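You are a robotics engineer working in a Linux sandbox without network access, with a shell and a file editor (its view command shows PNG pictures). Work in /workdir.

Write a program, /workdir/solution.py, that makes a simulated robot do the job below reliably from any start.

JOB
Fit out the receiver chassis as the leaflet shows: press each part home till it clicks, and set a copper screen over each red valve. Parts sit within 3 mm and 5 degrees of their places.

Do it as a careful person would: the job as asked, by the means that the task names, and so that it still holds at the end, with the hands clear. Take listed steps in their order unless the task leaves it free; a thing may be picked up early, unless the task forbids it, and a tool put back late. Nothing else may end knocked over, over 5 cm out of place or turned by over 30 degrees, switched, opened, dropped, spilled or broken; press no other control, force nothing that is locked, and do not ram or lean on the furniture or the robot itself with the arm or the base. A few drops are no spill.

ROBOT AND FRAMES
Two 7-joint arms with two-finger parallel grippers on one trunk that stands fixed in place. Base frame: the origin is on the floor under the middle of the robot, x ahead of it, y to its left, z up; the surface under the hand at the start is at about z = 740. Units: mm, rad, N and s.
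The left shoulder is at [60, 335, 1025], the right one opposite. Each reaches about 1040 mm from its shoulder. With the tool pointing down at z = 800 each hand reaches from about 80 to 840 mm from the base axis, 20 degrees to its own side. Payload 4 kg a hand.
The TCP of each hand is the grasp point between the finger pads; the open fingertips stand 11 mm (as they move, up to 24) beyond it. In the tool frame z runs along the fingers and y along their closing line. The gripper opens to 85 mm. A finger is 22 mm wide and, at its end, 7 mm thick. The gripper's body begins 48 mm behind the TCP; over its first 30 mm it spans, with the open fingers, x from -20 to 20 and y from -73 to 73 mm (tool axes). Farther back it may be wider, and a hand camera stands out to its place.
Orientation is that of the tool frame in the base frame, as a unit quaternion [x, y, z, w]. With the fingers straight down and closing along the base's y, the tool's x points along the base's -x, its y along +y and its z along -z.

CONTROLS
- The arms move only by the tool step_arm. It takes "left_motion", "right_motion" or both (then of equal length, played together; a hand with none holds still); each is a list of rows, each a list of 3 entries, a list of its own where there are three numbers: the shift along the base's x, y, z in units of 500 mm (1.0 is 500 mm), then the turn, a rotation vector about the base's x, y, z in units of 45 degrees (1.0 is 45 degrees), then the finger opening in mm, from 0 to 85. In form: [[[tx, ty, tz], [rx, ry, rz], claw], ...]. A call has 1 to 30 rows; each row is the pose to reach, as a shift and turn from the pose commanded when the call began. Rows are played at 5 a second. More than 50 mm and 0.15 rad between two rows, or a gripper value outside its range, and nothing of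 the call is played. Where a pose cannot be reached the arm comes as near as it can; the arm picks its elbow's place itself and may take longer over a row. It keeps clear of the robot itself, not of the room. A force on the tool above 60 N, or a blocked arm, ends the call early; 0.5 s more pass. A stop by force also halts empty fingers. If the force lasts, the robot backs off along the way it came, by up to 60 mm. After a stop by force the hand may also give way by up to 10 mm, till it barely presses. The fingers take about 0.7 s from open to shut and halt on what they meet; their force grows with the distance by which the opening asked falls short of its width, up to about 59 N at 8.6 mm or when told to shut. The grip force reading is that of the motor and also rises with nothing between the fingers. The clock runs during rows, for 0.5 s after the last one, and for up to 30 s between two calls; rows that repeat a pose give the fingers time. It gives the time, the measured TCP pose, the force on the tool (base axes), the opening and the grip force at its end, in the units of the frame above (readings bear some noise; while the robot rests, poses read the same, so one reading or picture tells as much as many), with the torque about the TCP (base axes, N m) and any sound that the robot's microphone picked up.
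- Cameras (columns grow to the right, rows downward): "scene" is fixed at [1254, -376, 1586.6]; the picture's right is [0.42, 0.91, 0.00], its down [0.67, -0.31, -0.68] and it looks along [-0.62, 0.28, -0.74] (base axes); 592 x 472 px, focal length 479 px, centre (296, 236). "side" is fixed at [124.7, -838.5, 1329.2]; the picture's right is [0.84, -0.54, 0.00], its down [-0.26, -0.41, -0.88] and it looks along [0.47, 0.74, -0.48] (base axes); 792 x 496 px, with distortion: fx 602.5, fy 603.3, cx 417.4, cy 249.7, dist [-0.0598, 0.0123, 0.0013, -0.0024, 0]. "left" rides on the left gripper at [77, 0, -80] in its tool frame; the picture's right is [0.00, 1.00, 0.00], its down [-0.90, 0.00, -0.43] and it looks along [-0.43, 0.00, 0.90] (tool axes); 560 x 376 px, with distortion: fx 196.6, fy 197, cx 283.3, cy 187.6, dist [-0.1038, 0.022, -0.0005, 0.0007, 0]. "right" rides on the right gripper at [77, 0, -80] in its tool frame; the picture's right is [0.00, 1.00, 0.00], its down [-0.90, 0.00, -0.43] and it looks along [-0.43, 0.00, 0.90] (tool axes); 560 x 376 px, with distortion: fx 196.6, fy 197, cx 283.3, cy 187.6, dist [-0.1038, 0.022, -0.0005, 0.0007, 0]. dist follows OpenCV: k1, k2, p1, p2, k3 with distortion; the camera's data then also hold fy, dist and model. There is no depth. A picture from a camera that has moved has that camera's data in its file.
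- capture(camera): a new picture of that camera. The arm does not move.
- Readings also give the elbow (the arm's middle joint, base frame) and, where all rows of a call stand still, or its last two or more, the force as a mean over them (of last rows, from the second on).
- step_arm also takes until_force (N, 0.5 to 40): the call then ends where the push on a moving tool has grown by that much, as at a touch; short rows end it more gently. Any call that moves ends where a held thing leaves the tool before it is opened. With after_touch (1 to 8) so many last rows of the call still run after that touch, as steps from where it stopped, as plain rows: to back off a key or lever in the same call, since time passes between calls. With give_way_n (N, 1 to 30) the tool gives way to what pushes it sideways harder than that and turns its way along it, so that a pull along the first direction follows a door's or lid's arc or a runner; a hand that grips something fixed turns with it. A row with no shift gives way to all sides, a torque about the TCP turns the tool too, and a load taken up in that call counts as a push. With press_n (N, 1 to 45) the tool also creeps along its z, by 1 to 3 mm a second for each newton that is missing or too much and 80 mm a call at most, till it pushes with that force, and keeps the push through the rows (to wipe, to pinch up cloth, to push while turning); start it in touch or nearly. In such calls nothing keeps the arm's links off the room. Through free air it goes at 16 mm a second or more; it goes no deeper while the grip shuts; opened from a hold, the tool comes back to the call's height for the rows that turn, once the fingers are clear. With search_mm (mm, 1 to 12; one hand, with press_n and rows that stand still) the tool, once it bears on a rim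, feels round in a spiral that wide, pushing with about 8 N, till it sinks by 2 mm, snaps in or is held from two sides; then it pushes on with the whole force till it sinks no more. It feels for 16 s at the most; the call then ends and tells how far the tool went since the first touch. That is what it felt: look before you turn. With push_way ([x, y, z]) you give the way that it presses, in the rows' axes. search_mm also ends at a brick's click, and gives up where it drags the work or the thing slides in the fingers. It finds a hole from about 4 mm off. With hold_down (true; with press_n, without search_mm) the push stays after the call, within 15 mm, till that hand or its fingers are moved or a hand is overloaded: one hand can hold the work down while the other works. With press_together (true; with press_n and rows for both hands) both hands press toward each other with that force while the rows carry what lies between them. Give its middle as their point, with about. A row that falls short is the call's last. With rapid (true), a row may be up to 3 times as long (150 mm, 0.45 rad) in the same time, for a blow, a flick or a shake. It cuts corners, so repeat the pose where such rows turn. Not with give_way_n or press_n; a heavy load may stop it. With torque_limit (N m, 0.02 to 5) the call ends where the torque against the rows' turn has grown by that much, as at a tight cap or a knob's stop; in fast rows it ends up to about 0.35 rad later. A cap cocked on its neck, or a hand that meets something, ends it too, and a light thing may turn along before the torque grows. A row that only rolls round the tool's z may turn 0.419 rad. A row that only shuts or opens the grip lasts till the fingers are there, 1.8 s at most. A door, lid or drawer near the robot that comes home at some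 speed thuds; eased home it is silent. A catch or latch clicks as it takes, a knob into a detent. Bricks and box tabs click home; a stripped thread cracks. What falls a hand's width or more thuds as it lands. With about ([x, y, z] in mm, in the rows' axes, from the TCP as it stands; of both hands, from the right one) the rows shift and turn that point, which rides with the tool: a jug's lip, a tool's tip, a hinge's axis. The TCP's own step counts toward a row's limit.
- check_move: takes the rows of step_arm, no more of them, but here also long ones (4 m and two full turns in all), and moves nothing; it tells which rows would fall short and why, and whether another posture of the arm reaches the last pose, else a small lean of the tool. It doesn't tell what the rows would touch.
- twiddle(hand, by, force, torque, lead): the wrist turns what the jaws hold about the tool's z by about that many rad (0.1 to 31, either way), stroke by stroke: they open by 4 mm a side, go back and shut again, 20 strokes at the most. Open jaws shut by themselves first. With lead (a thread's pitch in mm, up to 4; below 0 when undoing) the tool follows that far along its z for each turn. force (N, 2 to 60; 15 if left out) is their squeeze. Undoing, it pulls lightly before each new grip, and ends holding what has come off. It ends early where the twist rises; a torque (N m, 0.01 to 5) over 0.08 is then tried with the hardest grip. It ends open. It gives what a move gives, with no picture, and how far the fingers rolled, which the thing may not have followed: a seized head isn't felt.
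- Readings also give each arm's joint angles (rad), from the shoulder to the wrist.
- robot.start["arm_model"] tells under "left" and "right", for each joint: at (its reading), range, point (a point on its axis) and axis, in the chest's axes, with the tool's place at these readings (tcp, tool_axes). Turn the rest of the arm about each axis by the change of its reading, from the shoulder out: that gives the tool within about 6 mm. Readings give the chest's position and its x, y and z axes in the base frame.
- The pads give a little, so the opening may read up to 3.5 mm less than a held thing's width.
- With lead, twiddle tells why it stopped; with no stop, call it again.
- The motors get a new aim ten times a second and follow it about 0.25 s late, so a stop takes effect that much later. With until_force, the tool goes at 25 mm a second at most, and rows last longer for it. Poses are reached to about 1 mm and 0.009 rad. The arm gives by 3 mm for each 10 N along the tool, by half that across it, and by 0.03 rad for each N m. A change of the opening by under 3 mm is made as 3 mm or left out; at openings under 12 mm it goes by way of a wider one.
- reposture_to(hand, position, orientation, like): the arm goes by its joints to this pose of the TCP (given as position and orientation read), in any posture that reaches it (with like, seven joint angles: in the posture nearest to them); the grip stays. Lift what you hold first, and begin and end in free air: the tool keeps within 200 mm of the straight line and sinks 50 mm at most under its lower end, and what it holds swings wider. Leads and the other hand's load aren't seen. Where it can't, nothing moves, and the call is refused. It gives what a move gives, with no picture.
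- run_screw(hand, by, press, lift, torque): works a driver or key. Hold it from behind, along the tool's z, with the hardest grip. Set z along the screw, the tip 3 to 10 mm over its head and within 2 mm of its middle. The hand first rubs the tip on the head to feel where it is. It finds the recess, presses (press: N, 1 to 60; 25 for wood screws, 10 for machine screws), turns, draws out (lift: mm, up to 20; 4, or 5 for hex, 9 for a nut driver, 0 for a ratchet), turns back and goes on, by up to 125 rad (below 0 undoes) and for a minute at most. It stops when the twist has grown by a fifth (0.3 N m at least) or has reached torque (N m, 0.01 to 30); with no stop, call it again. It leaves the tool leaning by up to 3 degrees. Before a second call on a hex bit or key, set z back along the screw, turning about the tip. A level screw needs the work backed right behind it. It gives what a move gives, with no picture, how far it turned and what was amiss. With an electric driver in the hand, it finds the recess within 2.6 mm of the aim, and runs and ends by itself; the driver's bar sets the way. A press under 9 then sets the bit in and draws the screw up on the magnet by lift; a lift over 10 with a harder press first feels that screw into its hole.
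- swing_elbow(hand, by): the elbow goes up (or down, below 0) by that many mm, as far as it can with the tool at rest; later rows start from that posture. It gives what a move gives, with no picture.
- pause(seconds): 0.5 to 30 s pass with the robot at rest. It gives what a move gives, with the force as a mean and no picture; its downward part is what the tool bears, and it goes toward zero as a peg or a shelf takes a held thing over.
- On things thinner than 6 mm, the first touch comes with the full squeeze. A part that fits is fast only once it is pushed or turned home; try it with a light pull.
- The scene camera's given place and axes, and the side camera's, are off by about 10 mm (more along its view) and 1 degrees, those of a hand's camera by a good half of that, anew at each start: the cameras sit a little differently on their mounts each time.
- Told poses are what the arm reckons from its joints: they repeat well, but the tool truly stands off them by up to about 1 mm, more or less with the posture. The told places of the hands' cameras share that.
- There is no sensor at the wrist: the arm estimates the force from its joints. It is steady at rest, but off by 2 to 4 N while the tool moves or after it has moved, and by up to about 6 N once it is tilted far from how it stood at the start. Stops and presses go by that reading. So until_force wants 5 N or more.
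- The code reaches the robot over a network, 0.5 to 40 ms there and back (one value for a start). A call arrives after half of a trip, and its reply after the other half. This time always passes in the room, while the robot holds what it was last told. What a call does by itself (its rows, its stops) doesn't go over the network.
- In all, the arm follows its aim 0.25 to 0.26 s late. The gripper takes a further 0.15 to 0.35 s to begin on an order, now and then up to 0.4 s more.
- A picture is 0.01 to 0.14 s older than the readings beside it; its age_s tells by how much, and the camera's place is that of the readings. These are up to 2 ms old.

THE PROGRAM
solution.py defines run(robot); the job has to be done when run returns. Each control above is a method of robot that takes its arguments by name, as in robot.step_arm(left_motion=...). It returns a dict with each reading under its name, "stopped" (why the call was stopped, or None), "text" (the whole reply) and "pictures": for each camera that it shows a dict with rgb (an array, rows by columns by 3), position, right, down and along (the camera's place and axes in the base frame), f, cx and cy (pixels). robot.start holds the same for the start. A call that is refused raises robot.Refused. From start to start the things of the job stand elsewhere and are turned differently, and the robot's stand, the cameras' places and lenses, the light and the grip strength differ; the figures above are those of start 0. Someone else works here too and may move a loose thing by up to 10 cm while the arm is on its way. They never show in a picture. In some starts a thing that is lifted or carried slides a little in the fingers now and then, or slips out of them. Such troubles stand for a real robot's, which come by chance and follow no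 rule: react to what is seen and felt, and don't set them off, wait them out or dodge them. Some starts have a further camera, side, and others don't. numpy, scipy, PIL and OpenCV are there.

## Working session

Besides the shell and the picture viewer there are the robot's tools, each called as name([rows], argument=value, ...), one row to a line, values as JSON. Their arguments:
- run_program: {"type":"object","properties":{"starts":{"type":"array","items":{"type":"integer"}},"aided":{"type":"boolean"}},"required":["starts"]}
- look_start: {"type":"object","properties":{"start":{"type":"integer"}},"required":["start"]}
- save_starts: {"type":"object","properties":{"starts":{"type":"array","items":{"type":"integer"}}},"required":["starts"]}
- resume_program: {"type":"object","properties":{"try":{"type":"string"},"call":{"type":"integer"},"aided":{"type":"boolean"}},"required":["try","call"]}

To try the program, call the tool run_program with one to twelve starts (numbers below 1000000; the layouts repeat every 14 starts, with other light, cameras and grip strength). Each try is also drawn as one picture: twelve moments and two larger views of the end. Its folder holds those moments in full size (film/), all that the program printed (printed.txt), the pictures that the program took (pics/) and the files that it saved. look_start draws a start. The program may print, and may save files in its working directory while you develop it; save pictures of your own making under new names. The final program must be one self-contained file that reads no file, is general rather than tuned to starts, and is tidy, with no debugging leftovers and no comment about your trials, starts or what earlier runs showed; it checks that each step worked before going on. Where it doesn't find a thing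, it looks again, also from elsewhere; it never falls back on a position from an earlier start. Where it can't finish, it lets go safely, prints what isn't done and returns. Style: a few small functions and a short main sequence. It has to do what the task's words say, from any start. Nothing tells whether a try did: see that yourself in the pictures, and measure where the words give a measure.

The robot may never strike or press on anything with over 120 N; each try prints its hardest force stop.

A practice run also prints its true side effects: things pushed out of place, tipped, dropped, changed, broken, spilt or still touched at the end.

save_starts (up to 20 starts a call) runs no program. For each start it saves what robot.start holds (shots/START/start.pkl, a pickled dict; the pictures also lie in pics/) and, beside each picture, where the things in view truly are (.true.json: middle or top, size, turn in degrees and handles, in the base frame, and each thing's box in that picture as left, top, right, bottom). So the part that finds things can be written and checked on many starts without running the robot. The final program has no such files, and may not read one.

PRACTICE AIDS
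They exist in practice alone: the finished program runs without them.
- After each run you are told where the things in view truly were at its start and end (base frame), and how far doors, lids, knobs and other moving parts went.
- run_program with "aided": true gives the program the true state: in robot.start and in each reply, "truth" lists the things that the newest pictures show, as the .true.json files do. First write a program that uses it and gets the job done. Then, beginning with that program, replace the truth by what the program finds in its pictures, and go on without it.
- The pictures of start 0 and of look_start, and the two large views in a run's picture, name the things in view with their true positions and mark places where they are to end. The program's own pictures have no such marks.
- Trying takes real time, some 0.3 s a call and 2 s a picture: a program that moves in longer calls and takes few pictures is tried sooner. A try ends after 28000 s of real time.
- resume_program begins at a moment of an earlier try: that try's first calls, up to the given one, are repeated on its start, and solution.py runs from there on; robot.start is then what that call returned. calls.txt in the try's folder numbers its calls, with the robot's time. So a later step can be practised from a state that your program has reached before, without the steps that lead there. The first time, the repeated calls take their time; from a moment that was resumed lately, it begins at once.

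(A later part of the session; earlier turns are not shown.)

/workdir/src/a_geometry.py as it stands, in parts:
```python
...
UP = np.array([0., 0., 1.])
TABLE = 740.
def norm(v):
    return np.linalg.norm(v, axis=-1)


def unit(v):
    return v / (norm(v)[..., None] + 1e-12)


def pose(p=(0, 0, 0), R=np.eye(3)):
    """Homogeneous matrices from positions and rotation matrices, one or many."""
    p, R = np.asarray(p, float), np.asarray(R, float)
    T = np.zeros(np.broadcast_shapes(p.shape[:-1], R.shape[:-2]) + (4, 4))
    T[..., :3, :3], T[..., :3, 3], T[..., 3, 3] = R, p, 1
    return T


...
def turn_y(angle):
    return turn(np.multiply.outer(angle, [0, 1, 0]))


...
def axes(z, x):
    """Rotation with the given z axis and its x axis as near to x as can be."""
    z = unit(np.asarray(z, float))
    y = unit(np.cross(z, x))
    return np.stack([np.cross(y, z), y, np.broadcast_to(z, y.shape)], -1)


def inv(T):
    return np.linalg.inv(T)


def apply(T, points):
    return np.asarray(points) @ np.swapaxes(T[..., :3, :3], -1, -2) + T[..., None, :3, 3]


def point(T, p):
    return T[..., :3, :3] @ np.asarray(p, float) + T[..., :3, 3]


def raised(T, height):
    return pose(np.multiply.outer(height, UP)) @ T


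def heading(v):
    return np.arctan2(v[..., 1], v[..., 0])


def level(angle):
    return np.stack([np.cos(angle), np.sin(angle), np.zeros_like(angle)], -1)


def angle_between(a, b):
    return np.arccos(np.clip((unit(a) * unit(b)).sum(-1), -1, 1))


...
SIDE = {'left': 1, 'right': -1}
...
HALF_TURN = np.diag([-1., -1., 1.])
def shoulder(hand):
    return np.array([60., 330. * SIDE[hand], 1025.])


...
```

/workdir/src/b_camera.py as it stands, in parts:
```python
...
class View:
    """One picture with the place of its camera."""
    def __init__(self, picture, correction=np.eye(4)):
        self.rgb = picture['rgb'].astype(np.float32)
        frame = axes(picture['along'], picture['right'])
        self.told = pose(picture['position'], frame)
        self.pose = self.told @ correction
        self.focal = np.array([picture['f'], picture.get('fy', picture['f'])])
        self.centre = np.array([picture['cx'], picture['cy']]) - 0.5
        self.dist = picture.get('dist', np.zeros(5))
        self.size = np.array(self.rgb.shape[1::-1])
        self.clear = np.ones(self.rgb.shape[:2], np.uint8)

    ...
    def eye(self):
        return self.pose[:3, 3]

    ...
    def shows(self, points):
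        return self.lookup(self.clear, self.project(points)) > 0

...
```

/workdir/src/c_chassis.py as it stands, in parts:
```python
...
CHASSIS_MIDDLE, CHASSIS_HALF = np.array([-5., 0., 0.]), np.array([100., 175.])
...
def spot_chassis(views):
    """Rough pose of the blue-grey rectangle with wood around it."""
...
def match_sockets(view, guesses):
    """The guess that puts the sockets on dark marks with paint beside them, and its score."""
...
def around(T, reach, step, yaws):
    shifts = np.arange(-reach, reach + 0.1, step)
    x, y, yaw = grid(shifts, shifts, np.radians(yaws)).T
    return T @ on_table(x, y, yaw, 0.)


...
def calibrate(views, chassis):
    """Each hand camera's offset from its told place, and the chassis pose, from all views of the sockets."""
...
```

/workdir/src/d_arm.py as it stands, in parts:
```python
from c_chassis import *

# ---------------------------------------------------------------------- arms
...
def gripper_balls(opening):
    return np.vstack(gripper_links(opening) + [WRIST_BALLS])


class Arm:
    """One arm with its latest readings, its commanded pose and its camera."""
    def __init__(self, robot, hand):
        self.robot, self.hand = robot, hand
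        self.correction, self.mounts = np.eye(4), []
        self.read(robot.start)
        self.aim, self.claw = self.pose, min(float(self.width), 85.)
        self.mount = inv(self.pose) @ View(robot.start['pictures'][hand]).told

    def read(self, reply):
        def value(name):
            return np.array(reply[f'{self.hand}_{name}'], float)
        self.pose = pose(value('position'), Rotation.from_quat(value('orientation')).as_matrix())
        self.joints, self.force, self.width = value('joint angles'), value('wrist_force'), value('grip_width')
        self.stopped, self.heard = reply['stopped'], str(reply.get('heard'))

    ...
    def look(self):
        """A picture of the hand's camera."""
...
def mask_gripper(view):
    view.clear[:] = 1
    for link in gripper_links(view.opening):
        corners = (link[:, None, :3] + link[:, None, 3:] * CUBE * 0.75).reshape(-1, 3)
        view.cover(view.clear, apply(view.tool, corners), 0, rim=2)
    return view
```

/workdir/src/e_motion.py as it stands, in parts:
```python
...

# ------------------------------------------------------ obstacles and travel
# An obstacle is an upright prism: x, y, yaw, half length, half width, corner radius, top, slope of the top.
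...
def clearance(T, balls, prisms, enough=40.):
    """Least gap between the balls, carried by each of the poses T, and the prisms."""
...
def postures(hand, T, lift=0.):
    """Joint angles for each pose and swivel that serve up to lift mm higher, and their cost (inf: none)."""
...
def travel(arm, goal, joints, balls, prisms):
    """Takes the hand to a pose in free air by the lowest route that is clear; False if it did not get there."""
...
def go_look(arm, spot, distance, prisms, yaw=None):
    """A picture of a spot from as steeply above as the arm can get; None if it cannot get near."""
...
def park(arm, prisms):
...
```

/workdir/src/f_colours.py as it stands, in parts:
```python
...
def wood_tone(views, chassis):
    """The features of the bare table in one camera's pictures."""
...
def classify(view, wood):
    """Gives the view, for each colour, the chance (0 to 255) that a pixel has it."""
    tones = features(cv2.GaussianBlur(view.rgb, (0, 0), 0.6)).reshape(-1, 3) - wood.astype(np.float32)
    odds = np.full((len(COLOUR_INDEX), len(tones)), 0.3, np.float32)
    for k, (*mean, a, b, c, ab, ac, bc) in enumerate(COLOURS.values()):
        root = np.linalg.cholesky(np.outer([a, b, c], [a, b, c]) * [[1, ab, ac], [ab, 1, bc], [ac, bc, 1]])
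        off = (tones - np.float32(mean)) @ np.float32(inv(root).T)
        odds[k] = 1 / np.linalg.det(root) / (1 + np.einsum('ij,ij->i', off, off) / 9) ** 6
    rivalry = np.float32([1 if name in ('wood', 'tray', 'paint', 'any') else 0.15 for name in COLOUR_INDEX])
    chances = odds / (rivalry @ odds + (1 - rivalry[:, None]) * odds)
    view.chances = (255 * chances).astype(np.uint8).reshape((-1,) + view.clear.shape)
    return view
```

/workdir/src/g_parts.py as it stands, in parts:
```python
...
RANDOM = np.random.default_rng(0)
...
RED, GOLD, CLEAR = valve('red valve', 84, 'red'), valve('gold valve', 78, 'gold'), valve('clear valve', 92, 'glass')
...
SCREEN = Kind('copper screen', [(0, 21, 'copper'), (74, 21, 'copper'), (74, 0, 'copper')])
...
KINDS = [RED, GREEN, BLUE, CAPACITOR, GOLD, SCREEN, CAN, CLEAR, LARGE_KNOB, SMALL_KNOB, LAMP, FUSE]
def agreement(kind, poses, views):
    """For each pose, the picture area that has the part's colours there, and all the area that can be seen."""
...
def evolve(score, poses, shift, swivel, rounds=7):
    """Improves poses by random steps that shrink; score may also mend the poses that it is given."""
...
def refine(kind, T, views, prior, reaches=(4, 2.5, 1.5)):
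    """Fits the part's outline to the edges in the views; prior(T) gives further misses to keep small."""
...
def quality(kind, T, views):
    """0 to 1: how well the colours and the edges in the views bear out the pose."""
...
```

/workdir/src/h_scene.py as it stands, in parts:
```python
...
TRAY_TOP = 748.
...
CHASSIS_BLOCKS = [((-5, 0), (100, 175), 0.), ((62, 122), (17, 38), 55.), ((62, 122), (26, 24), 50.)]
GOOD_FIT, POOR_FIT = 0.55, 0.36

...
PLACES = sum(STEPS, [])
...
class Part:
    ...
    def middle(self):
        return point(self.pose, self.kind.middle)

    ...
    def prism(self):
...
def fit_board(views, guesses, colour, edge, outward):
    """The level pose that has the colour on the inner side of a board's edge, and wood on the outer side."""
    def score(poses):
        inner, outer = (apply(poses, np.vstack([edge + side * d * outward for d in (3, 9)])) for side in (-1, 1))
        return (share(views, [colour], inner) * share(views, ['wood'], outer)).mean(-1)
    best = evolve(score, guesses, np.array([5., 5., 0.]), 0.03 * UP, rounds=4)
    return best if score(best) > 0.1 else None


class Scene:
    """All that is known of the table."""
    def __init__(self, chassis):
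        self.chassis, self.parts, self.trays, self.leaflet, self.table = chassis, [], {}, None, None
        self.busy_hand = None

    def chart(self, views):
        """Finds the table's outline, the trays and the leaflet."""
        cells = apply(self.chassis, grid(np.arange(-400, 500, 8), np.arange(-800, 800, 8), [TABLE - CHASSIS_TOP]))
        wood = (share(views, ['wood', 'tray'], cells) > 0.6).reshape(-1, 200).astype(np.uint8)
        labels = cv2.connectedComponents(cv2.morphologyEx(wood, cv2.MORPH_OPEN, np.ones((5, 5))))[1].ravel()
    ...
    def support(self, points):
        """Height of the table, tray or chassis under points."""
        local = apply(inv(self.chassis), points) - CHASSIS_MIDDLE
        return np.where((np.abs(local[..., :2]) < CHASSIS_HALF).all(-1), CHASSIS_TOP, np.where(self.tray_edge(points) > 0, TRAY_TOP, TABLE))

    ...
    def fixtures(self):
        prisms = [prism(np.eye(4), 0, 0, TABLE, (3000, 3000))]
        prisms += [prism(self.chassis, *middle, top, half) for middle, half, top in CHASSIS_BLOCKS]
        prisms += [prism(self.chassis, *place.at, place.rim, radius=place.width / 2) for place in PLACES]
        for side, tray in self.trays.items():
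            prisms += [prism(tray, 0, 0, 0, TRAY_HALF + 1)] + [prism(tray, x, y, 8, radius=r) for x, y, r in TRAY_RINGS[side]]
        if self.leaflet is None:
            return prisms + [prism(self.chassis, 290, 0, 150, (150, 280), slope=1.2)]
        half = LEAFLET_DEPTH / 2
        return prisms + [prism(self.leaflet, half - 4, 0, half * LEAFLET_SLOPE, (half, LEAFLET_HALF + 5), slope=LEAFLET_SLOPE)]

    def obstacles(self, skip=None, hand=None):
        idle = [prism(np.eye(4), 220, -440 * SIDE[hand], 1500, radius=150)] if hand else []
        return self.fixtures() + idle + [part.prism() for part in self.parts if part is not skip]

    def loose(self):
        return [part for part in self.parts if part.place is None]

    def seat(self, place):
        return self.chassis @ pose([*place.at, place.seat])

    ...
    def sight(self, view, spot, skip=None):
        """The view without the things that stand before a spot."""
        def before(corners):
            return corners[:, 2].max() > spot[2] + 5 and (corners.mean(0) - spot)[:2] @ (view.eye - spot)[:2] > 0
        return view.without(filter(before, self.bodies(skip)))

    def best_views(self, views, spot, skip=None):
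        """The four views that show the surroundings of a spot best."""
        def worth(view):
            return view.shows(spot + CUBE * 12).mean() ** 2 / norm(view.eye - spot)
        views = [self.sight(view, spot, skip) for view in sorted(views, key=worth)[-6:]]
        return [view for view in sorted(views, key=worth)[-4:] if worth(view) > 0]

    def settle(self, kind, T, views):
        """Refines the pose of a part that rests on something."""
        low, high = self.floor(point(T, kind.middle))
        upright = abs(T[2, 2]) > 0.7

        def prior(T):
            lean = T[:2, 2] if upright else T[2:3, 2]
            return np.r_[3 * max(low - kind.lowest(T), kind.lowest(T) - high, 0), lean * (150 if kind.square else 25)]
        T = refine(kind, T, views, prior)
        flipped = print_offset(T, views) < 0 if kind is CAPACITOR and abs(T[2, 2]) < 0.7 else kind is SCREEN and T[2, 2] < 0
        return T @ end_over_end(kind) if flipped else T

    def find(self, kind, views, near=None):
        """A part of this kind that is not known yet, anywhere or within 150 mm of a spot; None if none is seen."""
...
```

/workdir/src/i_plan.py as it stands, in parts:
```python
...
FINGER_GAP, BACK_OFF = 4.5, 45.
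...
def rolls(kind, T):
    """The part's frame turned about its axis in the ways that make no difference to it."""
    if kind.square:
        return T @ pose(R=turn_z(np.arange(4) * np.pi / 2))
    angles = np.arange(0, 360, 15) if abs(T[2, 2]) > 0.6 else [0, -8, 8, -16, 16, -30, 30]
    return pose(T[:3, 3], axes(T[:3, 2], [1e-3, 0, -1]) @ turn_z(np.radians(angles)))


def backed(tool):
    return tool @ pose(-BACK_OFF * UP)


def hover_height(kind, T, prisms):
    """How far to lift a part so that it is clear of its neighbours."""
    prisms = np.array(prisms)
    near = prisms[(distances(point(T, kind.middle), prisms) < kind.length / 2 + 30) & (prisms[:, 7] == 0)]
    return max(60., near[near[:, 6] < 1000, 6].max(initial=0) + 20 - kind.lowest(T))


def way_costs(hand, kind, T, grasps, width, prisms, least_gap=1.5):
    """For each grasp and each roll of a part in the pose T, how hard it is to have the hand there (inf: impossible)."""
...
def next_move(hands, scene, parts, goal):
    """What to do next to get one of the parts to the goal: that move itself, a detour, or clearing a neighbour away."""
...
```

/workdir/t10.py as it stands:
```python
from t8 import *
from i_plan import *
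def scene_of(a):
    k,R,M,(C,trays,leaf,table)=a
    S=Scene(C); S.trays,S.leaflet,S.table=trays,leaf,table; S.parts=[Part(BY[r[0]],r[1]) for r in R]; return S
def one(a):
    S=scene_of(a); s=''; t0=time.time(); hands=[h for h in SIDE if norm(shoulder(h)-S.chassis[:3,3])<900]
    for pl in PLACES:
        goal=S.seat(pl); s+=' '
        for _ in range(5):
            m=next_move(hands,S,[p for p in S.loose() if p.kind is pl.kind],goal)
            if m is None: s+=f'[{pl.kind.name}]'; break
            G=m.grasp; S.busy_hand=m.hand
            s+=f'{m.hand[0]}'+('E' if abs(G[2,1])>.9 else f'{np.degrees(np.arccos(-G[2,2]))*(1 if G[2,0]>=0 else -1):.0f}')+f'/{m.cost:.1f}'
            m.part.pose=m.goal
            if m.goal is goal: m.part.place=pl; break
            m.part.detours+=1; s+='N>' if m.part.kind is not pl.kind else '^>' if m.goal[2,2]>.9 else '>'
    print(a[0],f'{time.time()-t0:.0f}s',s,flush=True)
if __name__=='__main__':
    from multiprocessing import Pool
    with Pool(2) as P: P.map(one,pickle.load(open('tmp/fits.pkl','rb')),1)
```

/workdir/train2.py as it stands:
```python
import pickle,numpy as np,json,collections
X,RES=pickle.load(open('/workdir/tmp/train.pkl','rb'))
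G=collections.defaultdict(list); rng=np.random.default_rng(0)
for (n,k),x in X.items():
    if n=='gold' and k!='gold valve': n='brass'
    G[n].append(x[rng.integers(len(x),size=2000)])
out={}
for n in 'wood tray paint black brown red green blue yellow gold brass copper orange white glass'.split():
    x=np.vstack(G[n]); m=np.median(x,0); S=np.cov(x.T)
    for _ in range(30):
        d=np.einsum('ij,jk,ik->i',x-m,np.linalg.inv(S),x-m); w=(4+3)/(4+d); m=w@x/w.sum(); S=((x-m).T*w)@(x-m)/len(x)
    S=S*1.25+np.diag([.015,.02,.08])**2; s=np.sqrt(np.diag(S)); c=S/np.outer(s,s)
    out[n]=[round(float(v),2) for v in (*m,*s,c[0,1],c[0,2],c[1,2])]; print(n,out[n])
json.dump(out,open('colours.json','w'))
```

```bash
cd /workdir; python - <<'E'
s=open('/workdir/src/h_scene.py').read()
s=s.replace("GOOD_FIT, POOR_FIT = 0.55, 0.36","GOOD_FIT, POOR_FIT = 0.65, 0.48")
s=s.replace("prisms = [prism(np.eye(4), 0, 0, TABLE, (3000, 3000))]","prisms = [prism(np.eye(4), 0, 0, TABLE, (3000, 3000)), prism(np.eye(4), 0, 0, 1100, (90, 400))]")
s=s.replace("""        self.busy_hand = None
""","""        self.busy_hand = None

    def uncharted(self):
        \"\"\"Obstacles to keep clear of while it is not known what stands where.\"\"\"
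        return self.fixtures() + [prism(np.eye(4), 0, 0, TRAY_TOP + 95, (3000, 3000))]
""")
s=s.replace("""    def seat(self, place):""","""    def missing(self):
        \"\"\"The kinds of the parts that have not been found, once for each.\"\"\"
        needed, known = [place.kind for place in PLACES], [part.kind for part in self.parts]
        return [kind for kind in KINDS for _ in range(needed.count(kind) - known.count(kind))]

    def seat(self, place):""")
s+='''

    def take_stock(self, views, near=None):
        """Updates the loose parts that the views show, forgets those that are gone and looks for the missing ones."""
        for part in self.loose():
            plain = self.best_views(views, part.middle, part)
            if sum(view.shows(part.corners).mean() for view in plain if norm(view.eye - part.middle) < 330) > 1.2:
                T = self.settle(part.kind, part.pose, plain)
                part.pose, part.fit = T, quality(part.kind, T, plain)
                if part.fit < GOOD_FIT:
                    self.parts.remove(part)
        for kind in self.missing():
            self.parts += filter(None, [self.find(kind, views, near)])
'''
s=s.replace("        return best\n\n\n    def take_stock","        return best\n\n    def take_stock")
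open('/workdir/src/h_scene.py','w').write(s)
s=open('/workdir/src/d_arm.py').read()
s=s.replace("from c_chassis import *","from c_chassis import *\nfrom x_dev import note, keep")
s=s.replace("self.correction, self.mounts = np.eye(4), []","self.correction, self.mounts, self.wood = np.eye(4), [], None")
open('/workdir/src/d_arm.py','w').write(s)
E
cat > src/x_dev.py <<'E'
import time,pickle,numpy as np
np.set_printoptions(suppress=True,precision=1,linewidth=200)
ST={'t':0,'n':0,'truth':None,'on':False}
def note(*a):
    if not ST['on']: return
    with open('log.txt','a') as f: print(f"{ST['t']:.0f}#{ST['n']}",*[f'{x:.2f}' if isinstance(x,(float,np.floating)) else x for x in a],file=f)
def keep(tag,kind,T,views,**k):
    if not ST['on']: return
    with open('fits.pkl','ab') as f: pickle.dump(dict(tag=tag,t=ST['t'],kind=kind and kind.name,T=T,views=[(v.number,v.pose,v.tool,v.opening,v.hand,getattr(v,'wood',None)) for v in views],**k),f)
class Rec:
    def __init__(s,robot): s.r=robot; s.start=robot.start; s.Refused=robot.Refused; ST['on']=True; s.k=0; s.last=robot.start
    def __getattr__(s,n):
        def f(**k):
            ST['n']+=1
            try: r=getattr(s.r,n)(**k)
            except s.Refused as e: note('REFUSED',n,str(e)[:200]); raise
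            if n=='capture':
                p=r['pictures'][k['camera']]; p['number']=s.k; s.k+=1
                with open('pics.pkl','ab') as f: pickle.dump((p,r.get('truth')),f)
            else: ST['t']=r['time_s']; s.last=r
            if r['stopped'] and not ('until_force' in k or 'search_mm' in k): note('STOP',n,r['stopped'][:150])
            if r.get('heard') and r['heard']!='snap': note('HEARD',r['heard'])
            if 'short' in r['text'] : note('SHORT',[l for l in r['text'].split('\n') if 'short' in l][0][:200])
            return r
        return f
E
sed -i "s/        self.rgb = picture\['rgb'\].astype(np.float32)/&\n        self.number = picture.get('number')  # dev/" src/b_camera.py
sed -i "s/^    view.chances = /    view.wood = wood  # dev\n&/" src/f_colours.py
cat > src/j_look.py <<'E'
from i_plan import *

# ------------------------------------------------------------------- looking

CALIBRATION_LOOKS = [(-70, 55, 200), (0, -5, 195), (90, -75, 200)]
SURVEYS = [[(90, 250), (60, 490), (-150, 470), (-170, 230)],
           [(170, 90), (200, 370), (-30, 580), (-30, 350), (-190, 350), (-170, 80), (0, 80)]]


class Mishap(Exception):
    """A step did not work."""


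def use(arms, scene, hand):
    """The arm of this hand, with the other one out of its way."""
    for other in arms.values():
        if other.hand != hand and not park(other, scene.uncharted()):
            raise Mishap(f'the {other.hand} arm cannot get out of the way')
    scene.busy_hand = hand
    return arms[hand]


def working_hands(arms):
    return [hand for hand, arm in arms.items() if arm.wood is not None]


def survey(arm, scene, spots, sides):
    """Pictures of the table from high above."""
    views = [go_look(arm, point(scene.chassis, [x, y * side, -30]), 250, scene.uncharted()) for side in sides for x, y in spots]
    return [view for view in views if view]


def find_chassis(robot, arms):
    """The scene with the chassis placed by its sockets, and the picture that showed them."""
    views = [View(picture) for picture in robot.start['pictures'].values()]
    for attempt in range(5):
        scene = Scene(spot_chassis(views))
        arm = use(arms, scene, min(arms, key=lambda hand: norm(shoulder(hand) - scene.chassis[:3, 3])))
        view = go_look(arm, scene.chassis[:3, 3], 230 + 40 * (attempt % 2), scene.uncharted())
        if view:
            views, rough = views + [view], spot_chassis([view])
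            guesses = [around(T, 42, 3, np.arange(-9, 10, 1.5)) for T in (rough, rough @ pose(2 * CHASSIS_MIDDLE, HALF_TURN))]
            scene.chassis, score = max((match_sockets(view, each) for each in guesses), key=lambda match: match[1])
            note('chassis', scene.chassis[:3, 3], score)  # dev
            if score > 8:
                return scene, view
    raise Mishap('the chassis was not found')


def explore(robot, arms):
    """Calibrates the hand cameras on the chassis and finds what is on the table."""
    scene, view = find_chassis(robot, arms)
    hands = [view.hand] + [hand for hand in arms if hand != view.hand and norm(shoulder(hand) - scene.chassis[:3, 3]) < 900]
    views = [view]
    for attempt in range(2):
        for hand in hands:
            arm, side = use(arms, scene, hand), SIDE[hand]
            for y, yaw, distance in CALIBRATION_LOOKS:
                spot = point(scene.chassis, [-20, y * side, 0])
                views += filter(None, [go_look(arm, spot, distance + 30 * attempt, scene.uncharted(), np.radians(yaw) * side)])
            views += survey(arm, scene, SURVEYS[attempt], [side] if len(hands) > 1 else [-side, side])
        corrections, scene.chassis, sound = calibrate(views, scene.chassis)
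        if sound:
            break
    else:
        raise Mishap('the cameras could not be calibrated on the chassis')
    for hand, correction in corrections.items():
        own = [mask_gripper(view) for view in views if view.hand == hand]
        arms[hand].correction, arms[hand].wood = correction, wood_tone(own, scene.chassis)
        for view in own:
            classify(view, arms[hand].wood)
    scene.chart(views)
    scene.take_stock(views)
    keep('scene', None, scene.chassis, views, scene=(scene.trays, scene.leaflet, scene.table), parts=[(p.kind.name, p.pose) for p in scene.parts], cor=corrections)  # dev
    note('explored', scene.chassis[:3, 3], np.degrees(heading(scene.chassis[:3, 0])), list(scene.trays), scene.leaflet is not None, 'missing', [k.name for k in scene.missing()], np.array([p.fit * 10 for p in scene.parts]))  # dev
    return scene


def see(arm):
    return classify(arm.look(), arm.wood)


def look_near(arms, scene, spot, distance, spread):
    """Pictures of a spot from around it, by the nearest hand."""
    arm = use(arms, scene, min(working_hands(arms), key=lambda hand: norm(shoulder(hand) - spot) - 150 * (hand == scene.busy_hand)))
    outward = heading(spot - shoulder(arm.hand))
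    views = [go_look(arm, spot + spread * level(outward + angle), distance, scene.uncharted()) for angle in (-1.2, np.pi, 1.2)]
    return [classify(view, arm.wood) for view in views if view]


def look_everywhere(arms, scene):
    """Surveys the whole table again, from new places first, until no part is missing."""
    hands, views = working_hands(arms), []
    for spots in SURVEYS[::-1]:
        for hand in hands:
            if scene.missing():
                arm = use(arms, scene, hand)
                views += [classify(view, arm.wood) for view in survey(arm, scene, spots, [SIDE[hand]] if len(hands) > 1 else [-1, 1])]
                scene.take_stock(views)
                note('everywhere; missing', [k.name for k in scene.missing()])  # dev


def look_again(arms, scene, part):
    """Finds a part anew that is not where it was thought to be."""
    if part in scene.parts:
        scene.parts.remove(part)
    spot = np.r_[part.middle[:2], scene.support(part.middle[None]) + 15]
    views = look_near(arms, scene, spot, 210, 55)
    known = list(scene.parts)
    scene.take_stock(views, spot)
    for other in scene.parts:
        if other.kind is part.kind and other not in known:
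            other.failures, other.detours = part.failures, part.detours
            keep('again', other.kind, other.pose, views)  # dev
            note('found again', other.middle - part.middle, other.fit)  # dev


def held_grasp(arm, kind, grasp):
    """The grasp as the hand's camera shows it."""
    view = see(arm)

    def prior(T):
        return apply(inv(view.tool) @ T, [[0, 0, 0], 2 * kind.middle, [kind.radius, 0, 0]])[:, 1] * 4

    def score(poses):
        matching, seen = agreement(kind, poses @ inv(grasp), [view])
        return matching - 0.25 * seen
    T = refine(kind, view.tool @ inv(grasp), [view], prior)
    fit = quality(kind, T, [view])
    if fit < 0.75:
        x, z, angle = RANDOM.normal(size=(3, 600)) * [[6], [6], [0.2]]
        guess = evolve(lambda poses: score(view.tool @ poses), pose(np.c_[x, 0 * x, z], turn_y(angle)), np.array([2, 0, 2]), np.array([0, 0.06, 0]))
        other = refine(kind, view.tool @ guess @ inv(grasp), [view], prior)
        T = other if quality(kind, other, [view]) > fit + 0.05 else T
    keep('held', kind, T, [view], nominal=view.tool @ inv(grasp))  # dev
    D = inv(view.tool @ inv(grasp)) @ T  # dev
    note('  held', D[:3, 3], 'tilt', np.degrees(D[:2, 2]), fit, quality(kind, T, [view]))  # dev
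    return inv(T) @ view.tool if quality(kind, T, [view]) > 0.4 else grasp


def check_seat(arm, scene, part):
    """Measures a fitted part from two sides; False if it is not seen at its place."""
    seat, views = scene.seat(part.place), [see(arm)]
    facing = (views[0].eye - part.middle) * [1, 1, 0]
    spot = part.middle + (45 * unit(np.cross(UP, facing)) if norm(facing) > 30 else 45 * level(heading(shoulder(arm.hand) - part.middle)))
    views += [classify(view, arm.wood) for view in [go_look(arm, spot, 150 + part.kind.length / 3, scene.obstacles(None, arm.hand))] if view]
    views = [scene.sight(view, point(seat, part.kind.middle), part) for view in views]
    part.pose = refine(part.kind, part.pose, views, lambda T: (T[:3, 3] - seat[:3, 3]) * [2, 2, 0.3], (5, 3, 2, 1.5))
    part.fit = quality(part.kind, part.pose, views)
    keep('seat', part.kind, part.pose, views, seat=seat)  # dev
    note('  seat', point(inv(seat), part.pose[:3, 3]), 'tilt', np.degrees(seat[:3, :2].T @ part.pose[:3, 2]), part.fit, len(views))  # dev
    return part.fit > 0.3
E
cat > src/k_act.py <<'E'
from j_look import *

# ------------------------------------------------------------------ handling

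PRESS_FORCES = (14, 24, 34, 45)
DOWN = [0, 0, -1]


def hover(arm, scene, part, tool, lift, balls):
    """Brings the hand above a tool pose."""
    joints, cost = postures(arm.hand, tool, lift)
    cost += 0.4 * np.abs(joints - arm.joints).max(-1)
    for k in np.argsort(cost)[:3]:
        if cost[k] < np.inf and not arm.stopped and travel(arm, raised(tool, lift), joints[k], balls, scene.obstacles(part, arm.hand)):
            return
    raise Mishap('no way there')


def holding(arm, move):
    return move.width - 7 < arm.width < move.width + 3


def grip(arm, scene, move):
    """Goes to the part, looks at it closely and closes the fingers on it."""
    part, kind = move.part, move.part.kind
    opening = move.width + 2 * FINGER_GAP
    lift = hover_height(kind, move.start, scene.obstacles(part))
    arm.move(claw=opening)
    hover(arm, scene, None, move.start @ move.grasp, lift, gripper_balls(opening))
    views = [see(arm)]
    if not arm.move(backed(move.start @ move.grasp), step=10, until_force=12):
        raise Mishap('something is in the way')
    views = [scene.sight(view, part.middle, part) for view in views + [see(arm)]]
    T = scene.settle(kind, move.start, views, keep_ends=True) if part.place is None else move.start
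    fit = quality(kind, T, views)
    keep('close', kind, T, views, nominal=move.start)  # dev
    note('  close', point(T, kind.middle) - part.middle, np.degrees(angle_between(T[:3, 2], move.start[:3, 2])), fit)  # dev
    if fit < POOR_FIT and part.place is None:
        raise Mishap('the part is not where it was')
    tool = move.start @ move.grasp
    if abs(T[2, 2]) > 0.97:
        tool[:3, 3] += point(T, kind.middle) - part.middle
        tool = T @ move.grasp if kind.square else tool
    else:
        tool = pose(T[:3, 3], axes(T[:3, 2], move.start[:3, 0])) @ move.grasp
    spare = clearance(tool, gripper_balls(move.width), scene.fixtures()[:1]) - 1.5
    tool = raised(tool, max(-spare, 0))
    part.pose = T
    arm.move(backed(tool))
    if not arm.move(tool, step=5, until_force=7) and norm(arm.pose[:3, 3] - tool[:3, 3]) > 2.5:
        note('  blocked', arm.pose[:3, 3] - tool[:3, 3], arm.force)  # dev
        arm.move(backed(tool), step=10)
        raise Mishap('the fingers met something')
    arm.move(claw=max(move.width - 14, 0), rest=4)
    note('  width', arm.width, arm.force)  # dev
    if not holding(arm, move):
        arm.move(claw=opening, rest=3)
        raise Mishap('the fingers did not close on the part')
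    return inv(T) @ tool


def carry(arm, scene, move, grasp, goal):
    """Takes the held part to above the goal, turned as suits the arm best; gives the goal so turned."""
    part, kind = move.part, move.part.kind
    prisms = scene.obstacles(part, arm.hand)
    lift = hover_height(kind, goal, prisms)
    frames = rolls(kind, goal)
    cost = way_costs(arm.hand, kind, goal, move.grasp[None], move.width, prisms)[0]
    cost += 0.3 * np.abs(postures(arm.hand, frames @ move.grasp, lift)[0] - arm.joints).max(-1).min(-1)
    if cost.min() == np.inf:
        raise Mishap('no room at the goal')
    load = np.c_[apply(inv(grasp), np.linspace(0.1, 0.9, 5)[:, None] * kind.length * UP), np.full(5, kind.radius)]
    hover(arm, scene, part, frames[cost.argmin()] @ move.grasp, lift, np.r_[gripper_balls(move.width), load])
    if not holding(arm, move):
        raise Mishap('the part slipped out')
    return frames[cost.argmin()]


def release(arm, move, lift):
    arm.move(claw=move.width + 2 * FINGER_GAP, rest=4)
    arm.move(raised(arm.aim, 15), step=5)
    arm.move(raised(arm.aim, lift - 15), step=15)


def lay_down(arm, scene, move, grasp, goal):
    """Lowers the held part until it rests, and lets go."""
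    tool = goal @ grasp
    arm.move(raised(tool, 25), step=10, until_force=10)
    arm.move(raised(tool, -3), step=2, until_force=5)
    note('  laid', arm.pose[:3, 3] - tool[:3, 3], arm.force)  # dev
    arm.move(raised(arm.pose, 0.5))
    move.part.pose = goal
    release(arm, move, hover_height(move.part.kind, goal, scene.obstacles(move.part)))


def press_home(arm, tool):
    """Presses harder and harder until the part clicks."""
    for force in PRESS_FORCES:
        arm.move(rest=5, press_n=force, push_way=DOWN)
        note('  press', force, arm.heard, arm.pose[:3, 3] - tool[:3, 3], arm.force)  # dev
        if 'snap' in arm.heard:
            return True
    return False


def insert(arm, move, grasp, goal, place):
    """Lowers the held part into or over its socket and presses it home; True if it clicked."""
    tool = goal @ grasp
    entry = place.rim - place.seat
    if not arm.move(raised(tool, (RED.length if move.part.kind is SCREEN else entry) + 7), step=10, until_force=10):
        raise Mishap('something is in the way of the socket')
    arm.move(raised(tool, -2), step=4, until_force=6)
    heard = arm.heard
    note('  down', arm.heard, arm.pose[:3, 3] - tool[:3, 3], arm.force)  # dev
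    if 'snap' not in heard and arm.pose[2, 3] - tool[2, 3] > max(entry - 5, 2.5):
        arm.move(raised(arm.pose, 4))
        arm.move(rest=4, press_n=12, search_mm=6, push_way=DOWN)
        heard = arm.heard
        note('  search', arm.heard, arm.pose[:3, 3] - tool[:3, 3], arm.force, arm.stopped[:60] if arm.stopped else None)  # dev
    clicked = 'snap' in heard or move.part.kind is SCREEN or press_home(arm, tool)
    arm.move(raised(arm.pose, 0.3))
    note('  eased', arm.pose[:3, 3] - tool[:3, 3], arm.force)  # dev
    return clicked


def perform(arms, scene, move, place):
    """Carries out one move; place is the socket that it ends in, if any."""
    arm, part, kind = use(arms, scene, move.hand), move.part, move.part.kind
    grasp = grip(arm, scene, move)
    lift = hover_height(kind, move.start, scene.obstacles(part))
    if not (arm.move(raised(arm.aim, 12), step=4) and arm.move(raised(arm.aim, lift - 12), step=15) and holding(arm, move)):
        raise Mishap('the part slipped out')
    if place:  # dev
        held_grasp(arm, kind, grasp)  # dev
    goal = carry(arm, scene, move, grasp, move.goal)
    if place is None:
        lay_down(arm, scene, move, grasp, goal)
        part.detours += 1
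        return look_again(arms, scene, part)
    grasp = held_grasp(arm, kind, grasp)
    part.clicked = insert(arm, move, grasp, goal, place)
    part.pose, part.place = goal, place
    release(arm, move, hover_height(kind, goal, scene.obstacles(part)))
    check_seat(arm, scene, part)


def recover(arms, scene, part):
    """Gets the hand clear after a mishap and finds out where the part is."""
    arm = arms[scene.busy_hand]
    part.failures += 1
    arm.move(claw=min(arm.width + 10, 85), rest=4)
    arm.move(raised(arm.pose, max(TABLE + 150 - arm.pose[2, 3], 0)), step=10)
    look_again(arms, scene, part)


def fit(arms, scene, place):
    """Gets a part of the right kind into a place; True if it is there."""
    goal = scene.seat(place)
    for _ in range(8):
        if place.kind in scene.missing():
            look_everywhere(arms, scene)
        parts = [part for part in scene.loose() if part.kind is place.kind]
        move = next_move(working_hands(arms), scene, parts, goal) if parts else None
        if move is None:
            return False
        note(move.part.kind.name, move.hand, 'fit' if move.goal is goal else 'detour', move.part.middle, 'axis', move.start[:3, 2] * 10, 'angle', np.degrees(np.arccos(-move.grasp[2, 2])) * np.sign(move.grasp[2, 0] + 1e-6), move.grasp[:3, 3], move.cost)  # dev
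        try:
            perform(arms, scene, move, place if move.goal is goal else None)
        except Mishap as mishap:
            note('  MISHAP', mishap)  # dev
            recover(arms, scene, move.part)
        if move.part.place is place:
            return True
    return False


def run(robot):
    arms = {hand: Arm(robot, hand) for hand in SIDE}
    scene = explore(robot, arms)
    for place in PLACES:
        if not fit(arms, scene, place):
            print('not fitted:', place.kind.name)
    for arm in arms.values():
        park(arm, scene.uncharted())
    note('done')  # dev
E
python - <<'E'
s=open('/workdir/src/h_scene.py').read()
s=s.replace("def settle(self, kind, T, views):","def settle(self, kind, T, views, keep_ends=False):").replace("if flipped else T","if flipped and not keep_ends else T")
open('/workdir/src/h_scene.py','w').write(s)
s=open('/workdir/src/k_act.py').read()
s=s.replace(" and not arm.stopped and travel"," and travel")
open('/workdir/src/k_act.py','w').write(s)
E
cat > solution.py <<'E'
import os
os.environ['OMP_NUM_THREADS']=os.environ['OPENBLAS_NUM_THREADS']='1'
import sys; sys.path.insert(0,'/workdir/src')
import k_act, x_dev, traceback, cv2
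cv2.setNumThreads(1)
def run(robot):
    try: k_act.run(x_dev.Rec(robot))
    except Exception: x_dev.note(traceback.format_exc()); print('crashed')
E
cd src && python -c "import k_act"
```

```text
(no output)
```

run_program(starts=[0,1,105], aided=true)

```text
start 0: the program ran to its end; ended at 1734 s after 890 calls; force stops 0; side effects: none; picture: runs/009_start0/film.png
truly, at the start (base frame, mm): copper screen middle [576.0, 466.0, 777.0], turned 17.0 degrees; copper screen middle [790.0, -95.0, 777.0], turned -154.0 degrees; green coil middle [731.0, 169.0, 763.0], turned -134.0 degrees; blue coil middle [570.0, 367.0, 763.0], turned 173.0 degrees; red valve middle [682.0, 275.0, 763.0], turned -1.0 degrees; red valve middle [627.0, 200.0, 790.0], turned -90.0 degrees; gold valve middle [534.0, -353.0, 763.0], turned -11.0 degrees; clear valve middle [661.0, 476.0, 755.0], turned 126.0 degrees; clear valve middle [585.0, -462.0, 763.0], turned 108.0 degrees; square filter can middle [627.0, 275.0, 782.0], turned -90.0 degrees; square filter can middle [627.0, -375.0, 782.0], turned -90.0 degrees; smoothing capacitor middle [869.0, -417.0, 755.0], turned 11.0 degrees; smoothing capacitor middle [477.0, -201.0, 755.0], turned 108.0 degrees; large knob middle [797.0, 44.0, 751.0], turned 148.0 degrees; small knob middle [766.0, 373.0, 759.0], turned -175.0 degrees; small knob middle [735.0, -527.0, 751.0], turned -36.0 degrees
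truly, at the end (base frame, mm): copper screen middle [642.0, 40.0, 821.0], turned 32.0 degrees; copper screen middle [642.0, -79.0, 822.0], turned 166.0 degrees; green coil middle [642.0, 100.0, 818.0], turned 79.0 degrees; blue coil middle [575.0, 100.0, 818.0], turned 86.0 degrees; red valve middle [643.0, -76.0, 829.0], turned 104.0 degrees; red valve middle [641.0, 40.0, 826.0], turned -35.0 degrees; gold valve middle [639.0, -200.0, 824.0], turned 166.0 degrees; clear valve middle [705.0, -200.0, 831.0], turned -166.0 degrees; clear valve middle [707.0, -20.0, 830.0], turned -91.0 degrees; square filter can middle [642.0, -140.0, 819.0], turned -91.0 degrees; square filter can middle [644.0, -21.0, 808.0], turned -174.0 degrees; smoothing capacitor middle [707.0, -140.0, 815.0], turned -87.0 degrees; smoothing capacitor middle [707.0, -80.0, 815.0], turned -94.0 degrees; large knob middle [573.0, 21.0, 806.0], turned 95.0 degrees; small knob middle [575.0, -96.0, 798.0], turned 146.0 degrees; small knob middle [572.0, -23.0, 798.0], turned 15.0 degrees

start 1: the program ran to its end; ended at 2817 s after 1498 calls; force stops 0; side effects: rd lamp on the floor; picture: runs/009_start1/film.png
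truly, at the start (base frame, mm): copper screen middle [808.0, 64.0, 777.0], turned -130.0 degrees; copper screen middle [902.0, -311.0, 777.0], turned 73.0 degrees; green coil middle [660.0, 569.0, 755.0], turned 68.0 degrees; blue coil middle [571.0, 503.0, 763.0], turned 0.0 degrees; red valve middle [545.0, 587.0, 755.0], turned -29.0 degrees; red valve middle [627.0, 350.0, 790.0], turned -90.0 degrees; gold valve middle [814.0, -92.0, 755.0], turned -149.0 degrees; clear valve middle [666.0, 636.0, 756.0], turned -133.0 degrees; clear valve middle [509.0, -416.0, 755.0], turned 91.0 degrees; square filter can middle [627.0, 425.0, 782.0], turned -90.0 degrees; square filter can middle [613.0, -212.0, 782.0], turned -93.0 degrees; smoothing capacitor middle [740.0, -158.0, 763.0], turned 146.0 degrees; smoothing capacitor middle [631.0, -415.0, 755.0], turned -122.0 degrees; large knob middle [715.0, 339.0, 759.0], turned 5.0 degrees; small knob middle [483.0, 254.0, 751.0], turned -94.0 degrees; small knob middle [763.0, -257.0, 757.0], turned -111.0 degrees
truly, at the end (base frame, mm): copper screen middle [643.0, 190.0, 821.0], turned -112.0 degrees; copper screen middle [1122.0, -376.0, 761.0], turned 72.0 degrees; green coil middle [642.0, 250.0, 818.0], turned -124.0 degrees; blue coil middle [575.0, 250.0, 818.0], turned -123.0 degrees; red valve middle [643.0, 70.0, 826.0], turned 175.0 degrees; red valve middle [643.0, 191.0, 827.0], turned -87.0 degrees; gold valve middle [587.0, -207.0, 764.0], turned -78.0 degrees; clear valve middle [702.0, -52.0, 831.0], turned -45.0 degrees; clear valve middle [705.0, 135.0, 831.0], turned -165.0 degrees; square filter can middle [642.0, 10.0, 818.0], turned 180.0 degrees; square filter can middle [642.0, 130.0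, 818.0], turned 180.0 degrees; smoothing capacitor middle [707.0, 10.0, 815.0], turned -70.0 degrees; smoothing capacitor middle [707.0, 70.0, 815.0], turned -160.0 degrees; large knob middle [584.0, 174.0, 806.0], turned 29.0 degrees; small knob middle [593.0, 106.0, 798.0], turned -105.0 degrees; small knob middle [575.0, 54.0, 798.0], turned -103.0 degrees
not fitted: lamp
not fitted: copper screen
not fitted: gold valve

start 105: the program ran to its end; ended at 2174 s after 1119 calls; force stops 1, the hardest at 60 N; side effects: none; picture: runs/009_start105/film.png
truly, at the start (base frame, mm): copper screen middle [830.0, 189.0, 761.0], turned 98.0 degrees; copper screen middle [920.0, -329.0, 777.0], turned -74.0 degrees; green coil middle [705.0, 472.0, 755.0], turned 79.0 degrees; blue coil middle [459.0, 403.0, 755.0], turned 80.0 degrees; red valve middle [557.0, 173.0, 763.0], turned -22.0 degrees; red valve middle [627.0, 200.0, 790.0], turned -90.0 degrees; gold valve middle [797.0, -230.0, 755.0], turned -179.0 degrees; clear valve middle [588.0, 278.0, 764.0], turned 0.0 degrees; clear valve middle [476.0, -175.0, 755.0], turned 74.0 degrees; square filter can middle [627.0, 275.0, 782.0], turned -90.0 degrees; square filter can middle [627.0, -375.0, 782.0], turned -90.0 degrees; smoothing capacitor middle [478.0, -66.0, 755.0], turned 180.0 degrees; smoothing capacitor middle [440.0, -290.0, 755.0], turned -65.0 degrees; large knob middle [443.0, 291.0, 751.0], turned 24.0 degrees; small knob middle [436.0, 193.0, 751.0], turned -28.0 degrees; small knob middle [661.0, -551.0, 751.0], turned -155.0 degrees
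truly, at the end (base frame, mm): copper screen middle [643.0, -80.0, 821.0], turned -32.0 degrees; copper screen middle [642.0, 40.0, 821.0], turned 156.0 degrees; green coil middle [642.0, 100.0, 818.0], turned 103.0 degrees; blue coil middle [575.0, 100.0, 818.0], turned -155.0 degrees; red valve middle [641.0, -79.0, 827.0], turned 176.0 degrees; red valve middle [642.0, 38.0, 827.0], turned -90.0 degrees; gold valve middle [642.0, -200.0, 823.0], turned -104.0 degrees; clear valve middle [708.0, -14.0, 831.0], turned -176.0 degrees; clear valve middle [707.0, -200.0, 830.0], turned -91.0 degrees; square filter can middle [642.0, -20.0, 819.0], turned 179.0 degrees; square filter can middle [642.0, -140.0, 818.0], turned 0.0 degrees; smoothing capacitor middle [707.0, -140.0, 815.0], turned -176.0 degrees; smoothing capacitor middle [707.0, -80.0, 815.0], turned 179.0 degrees; large knob middle [604.0, 18.0, 805.0], turned 45.0 degrees; small knob middle [592.0, -47.0, 798.0], turned 64.0 degrees; small knob middle [558.0, -91.0, 798.0], turned -104.0 degrees
not fitted: lamp
```

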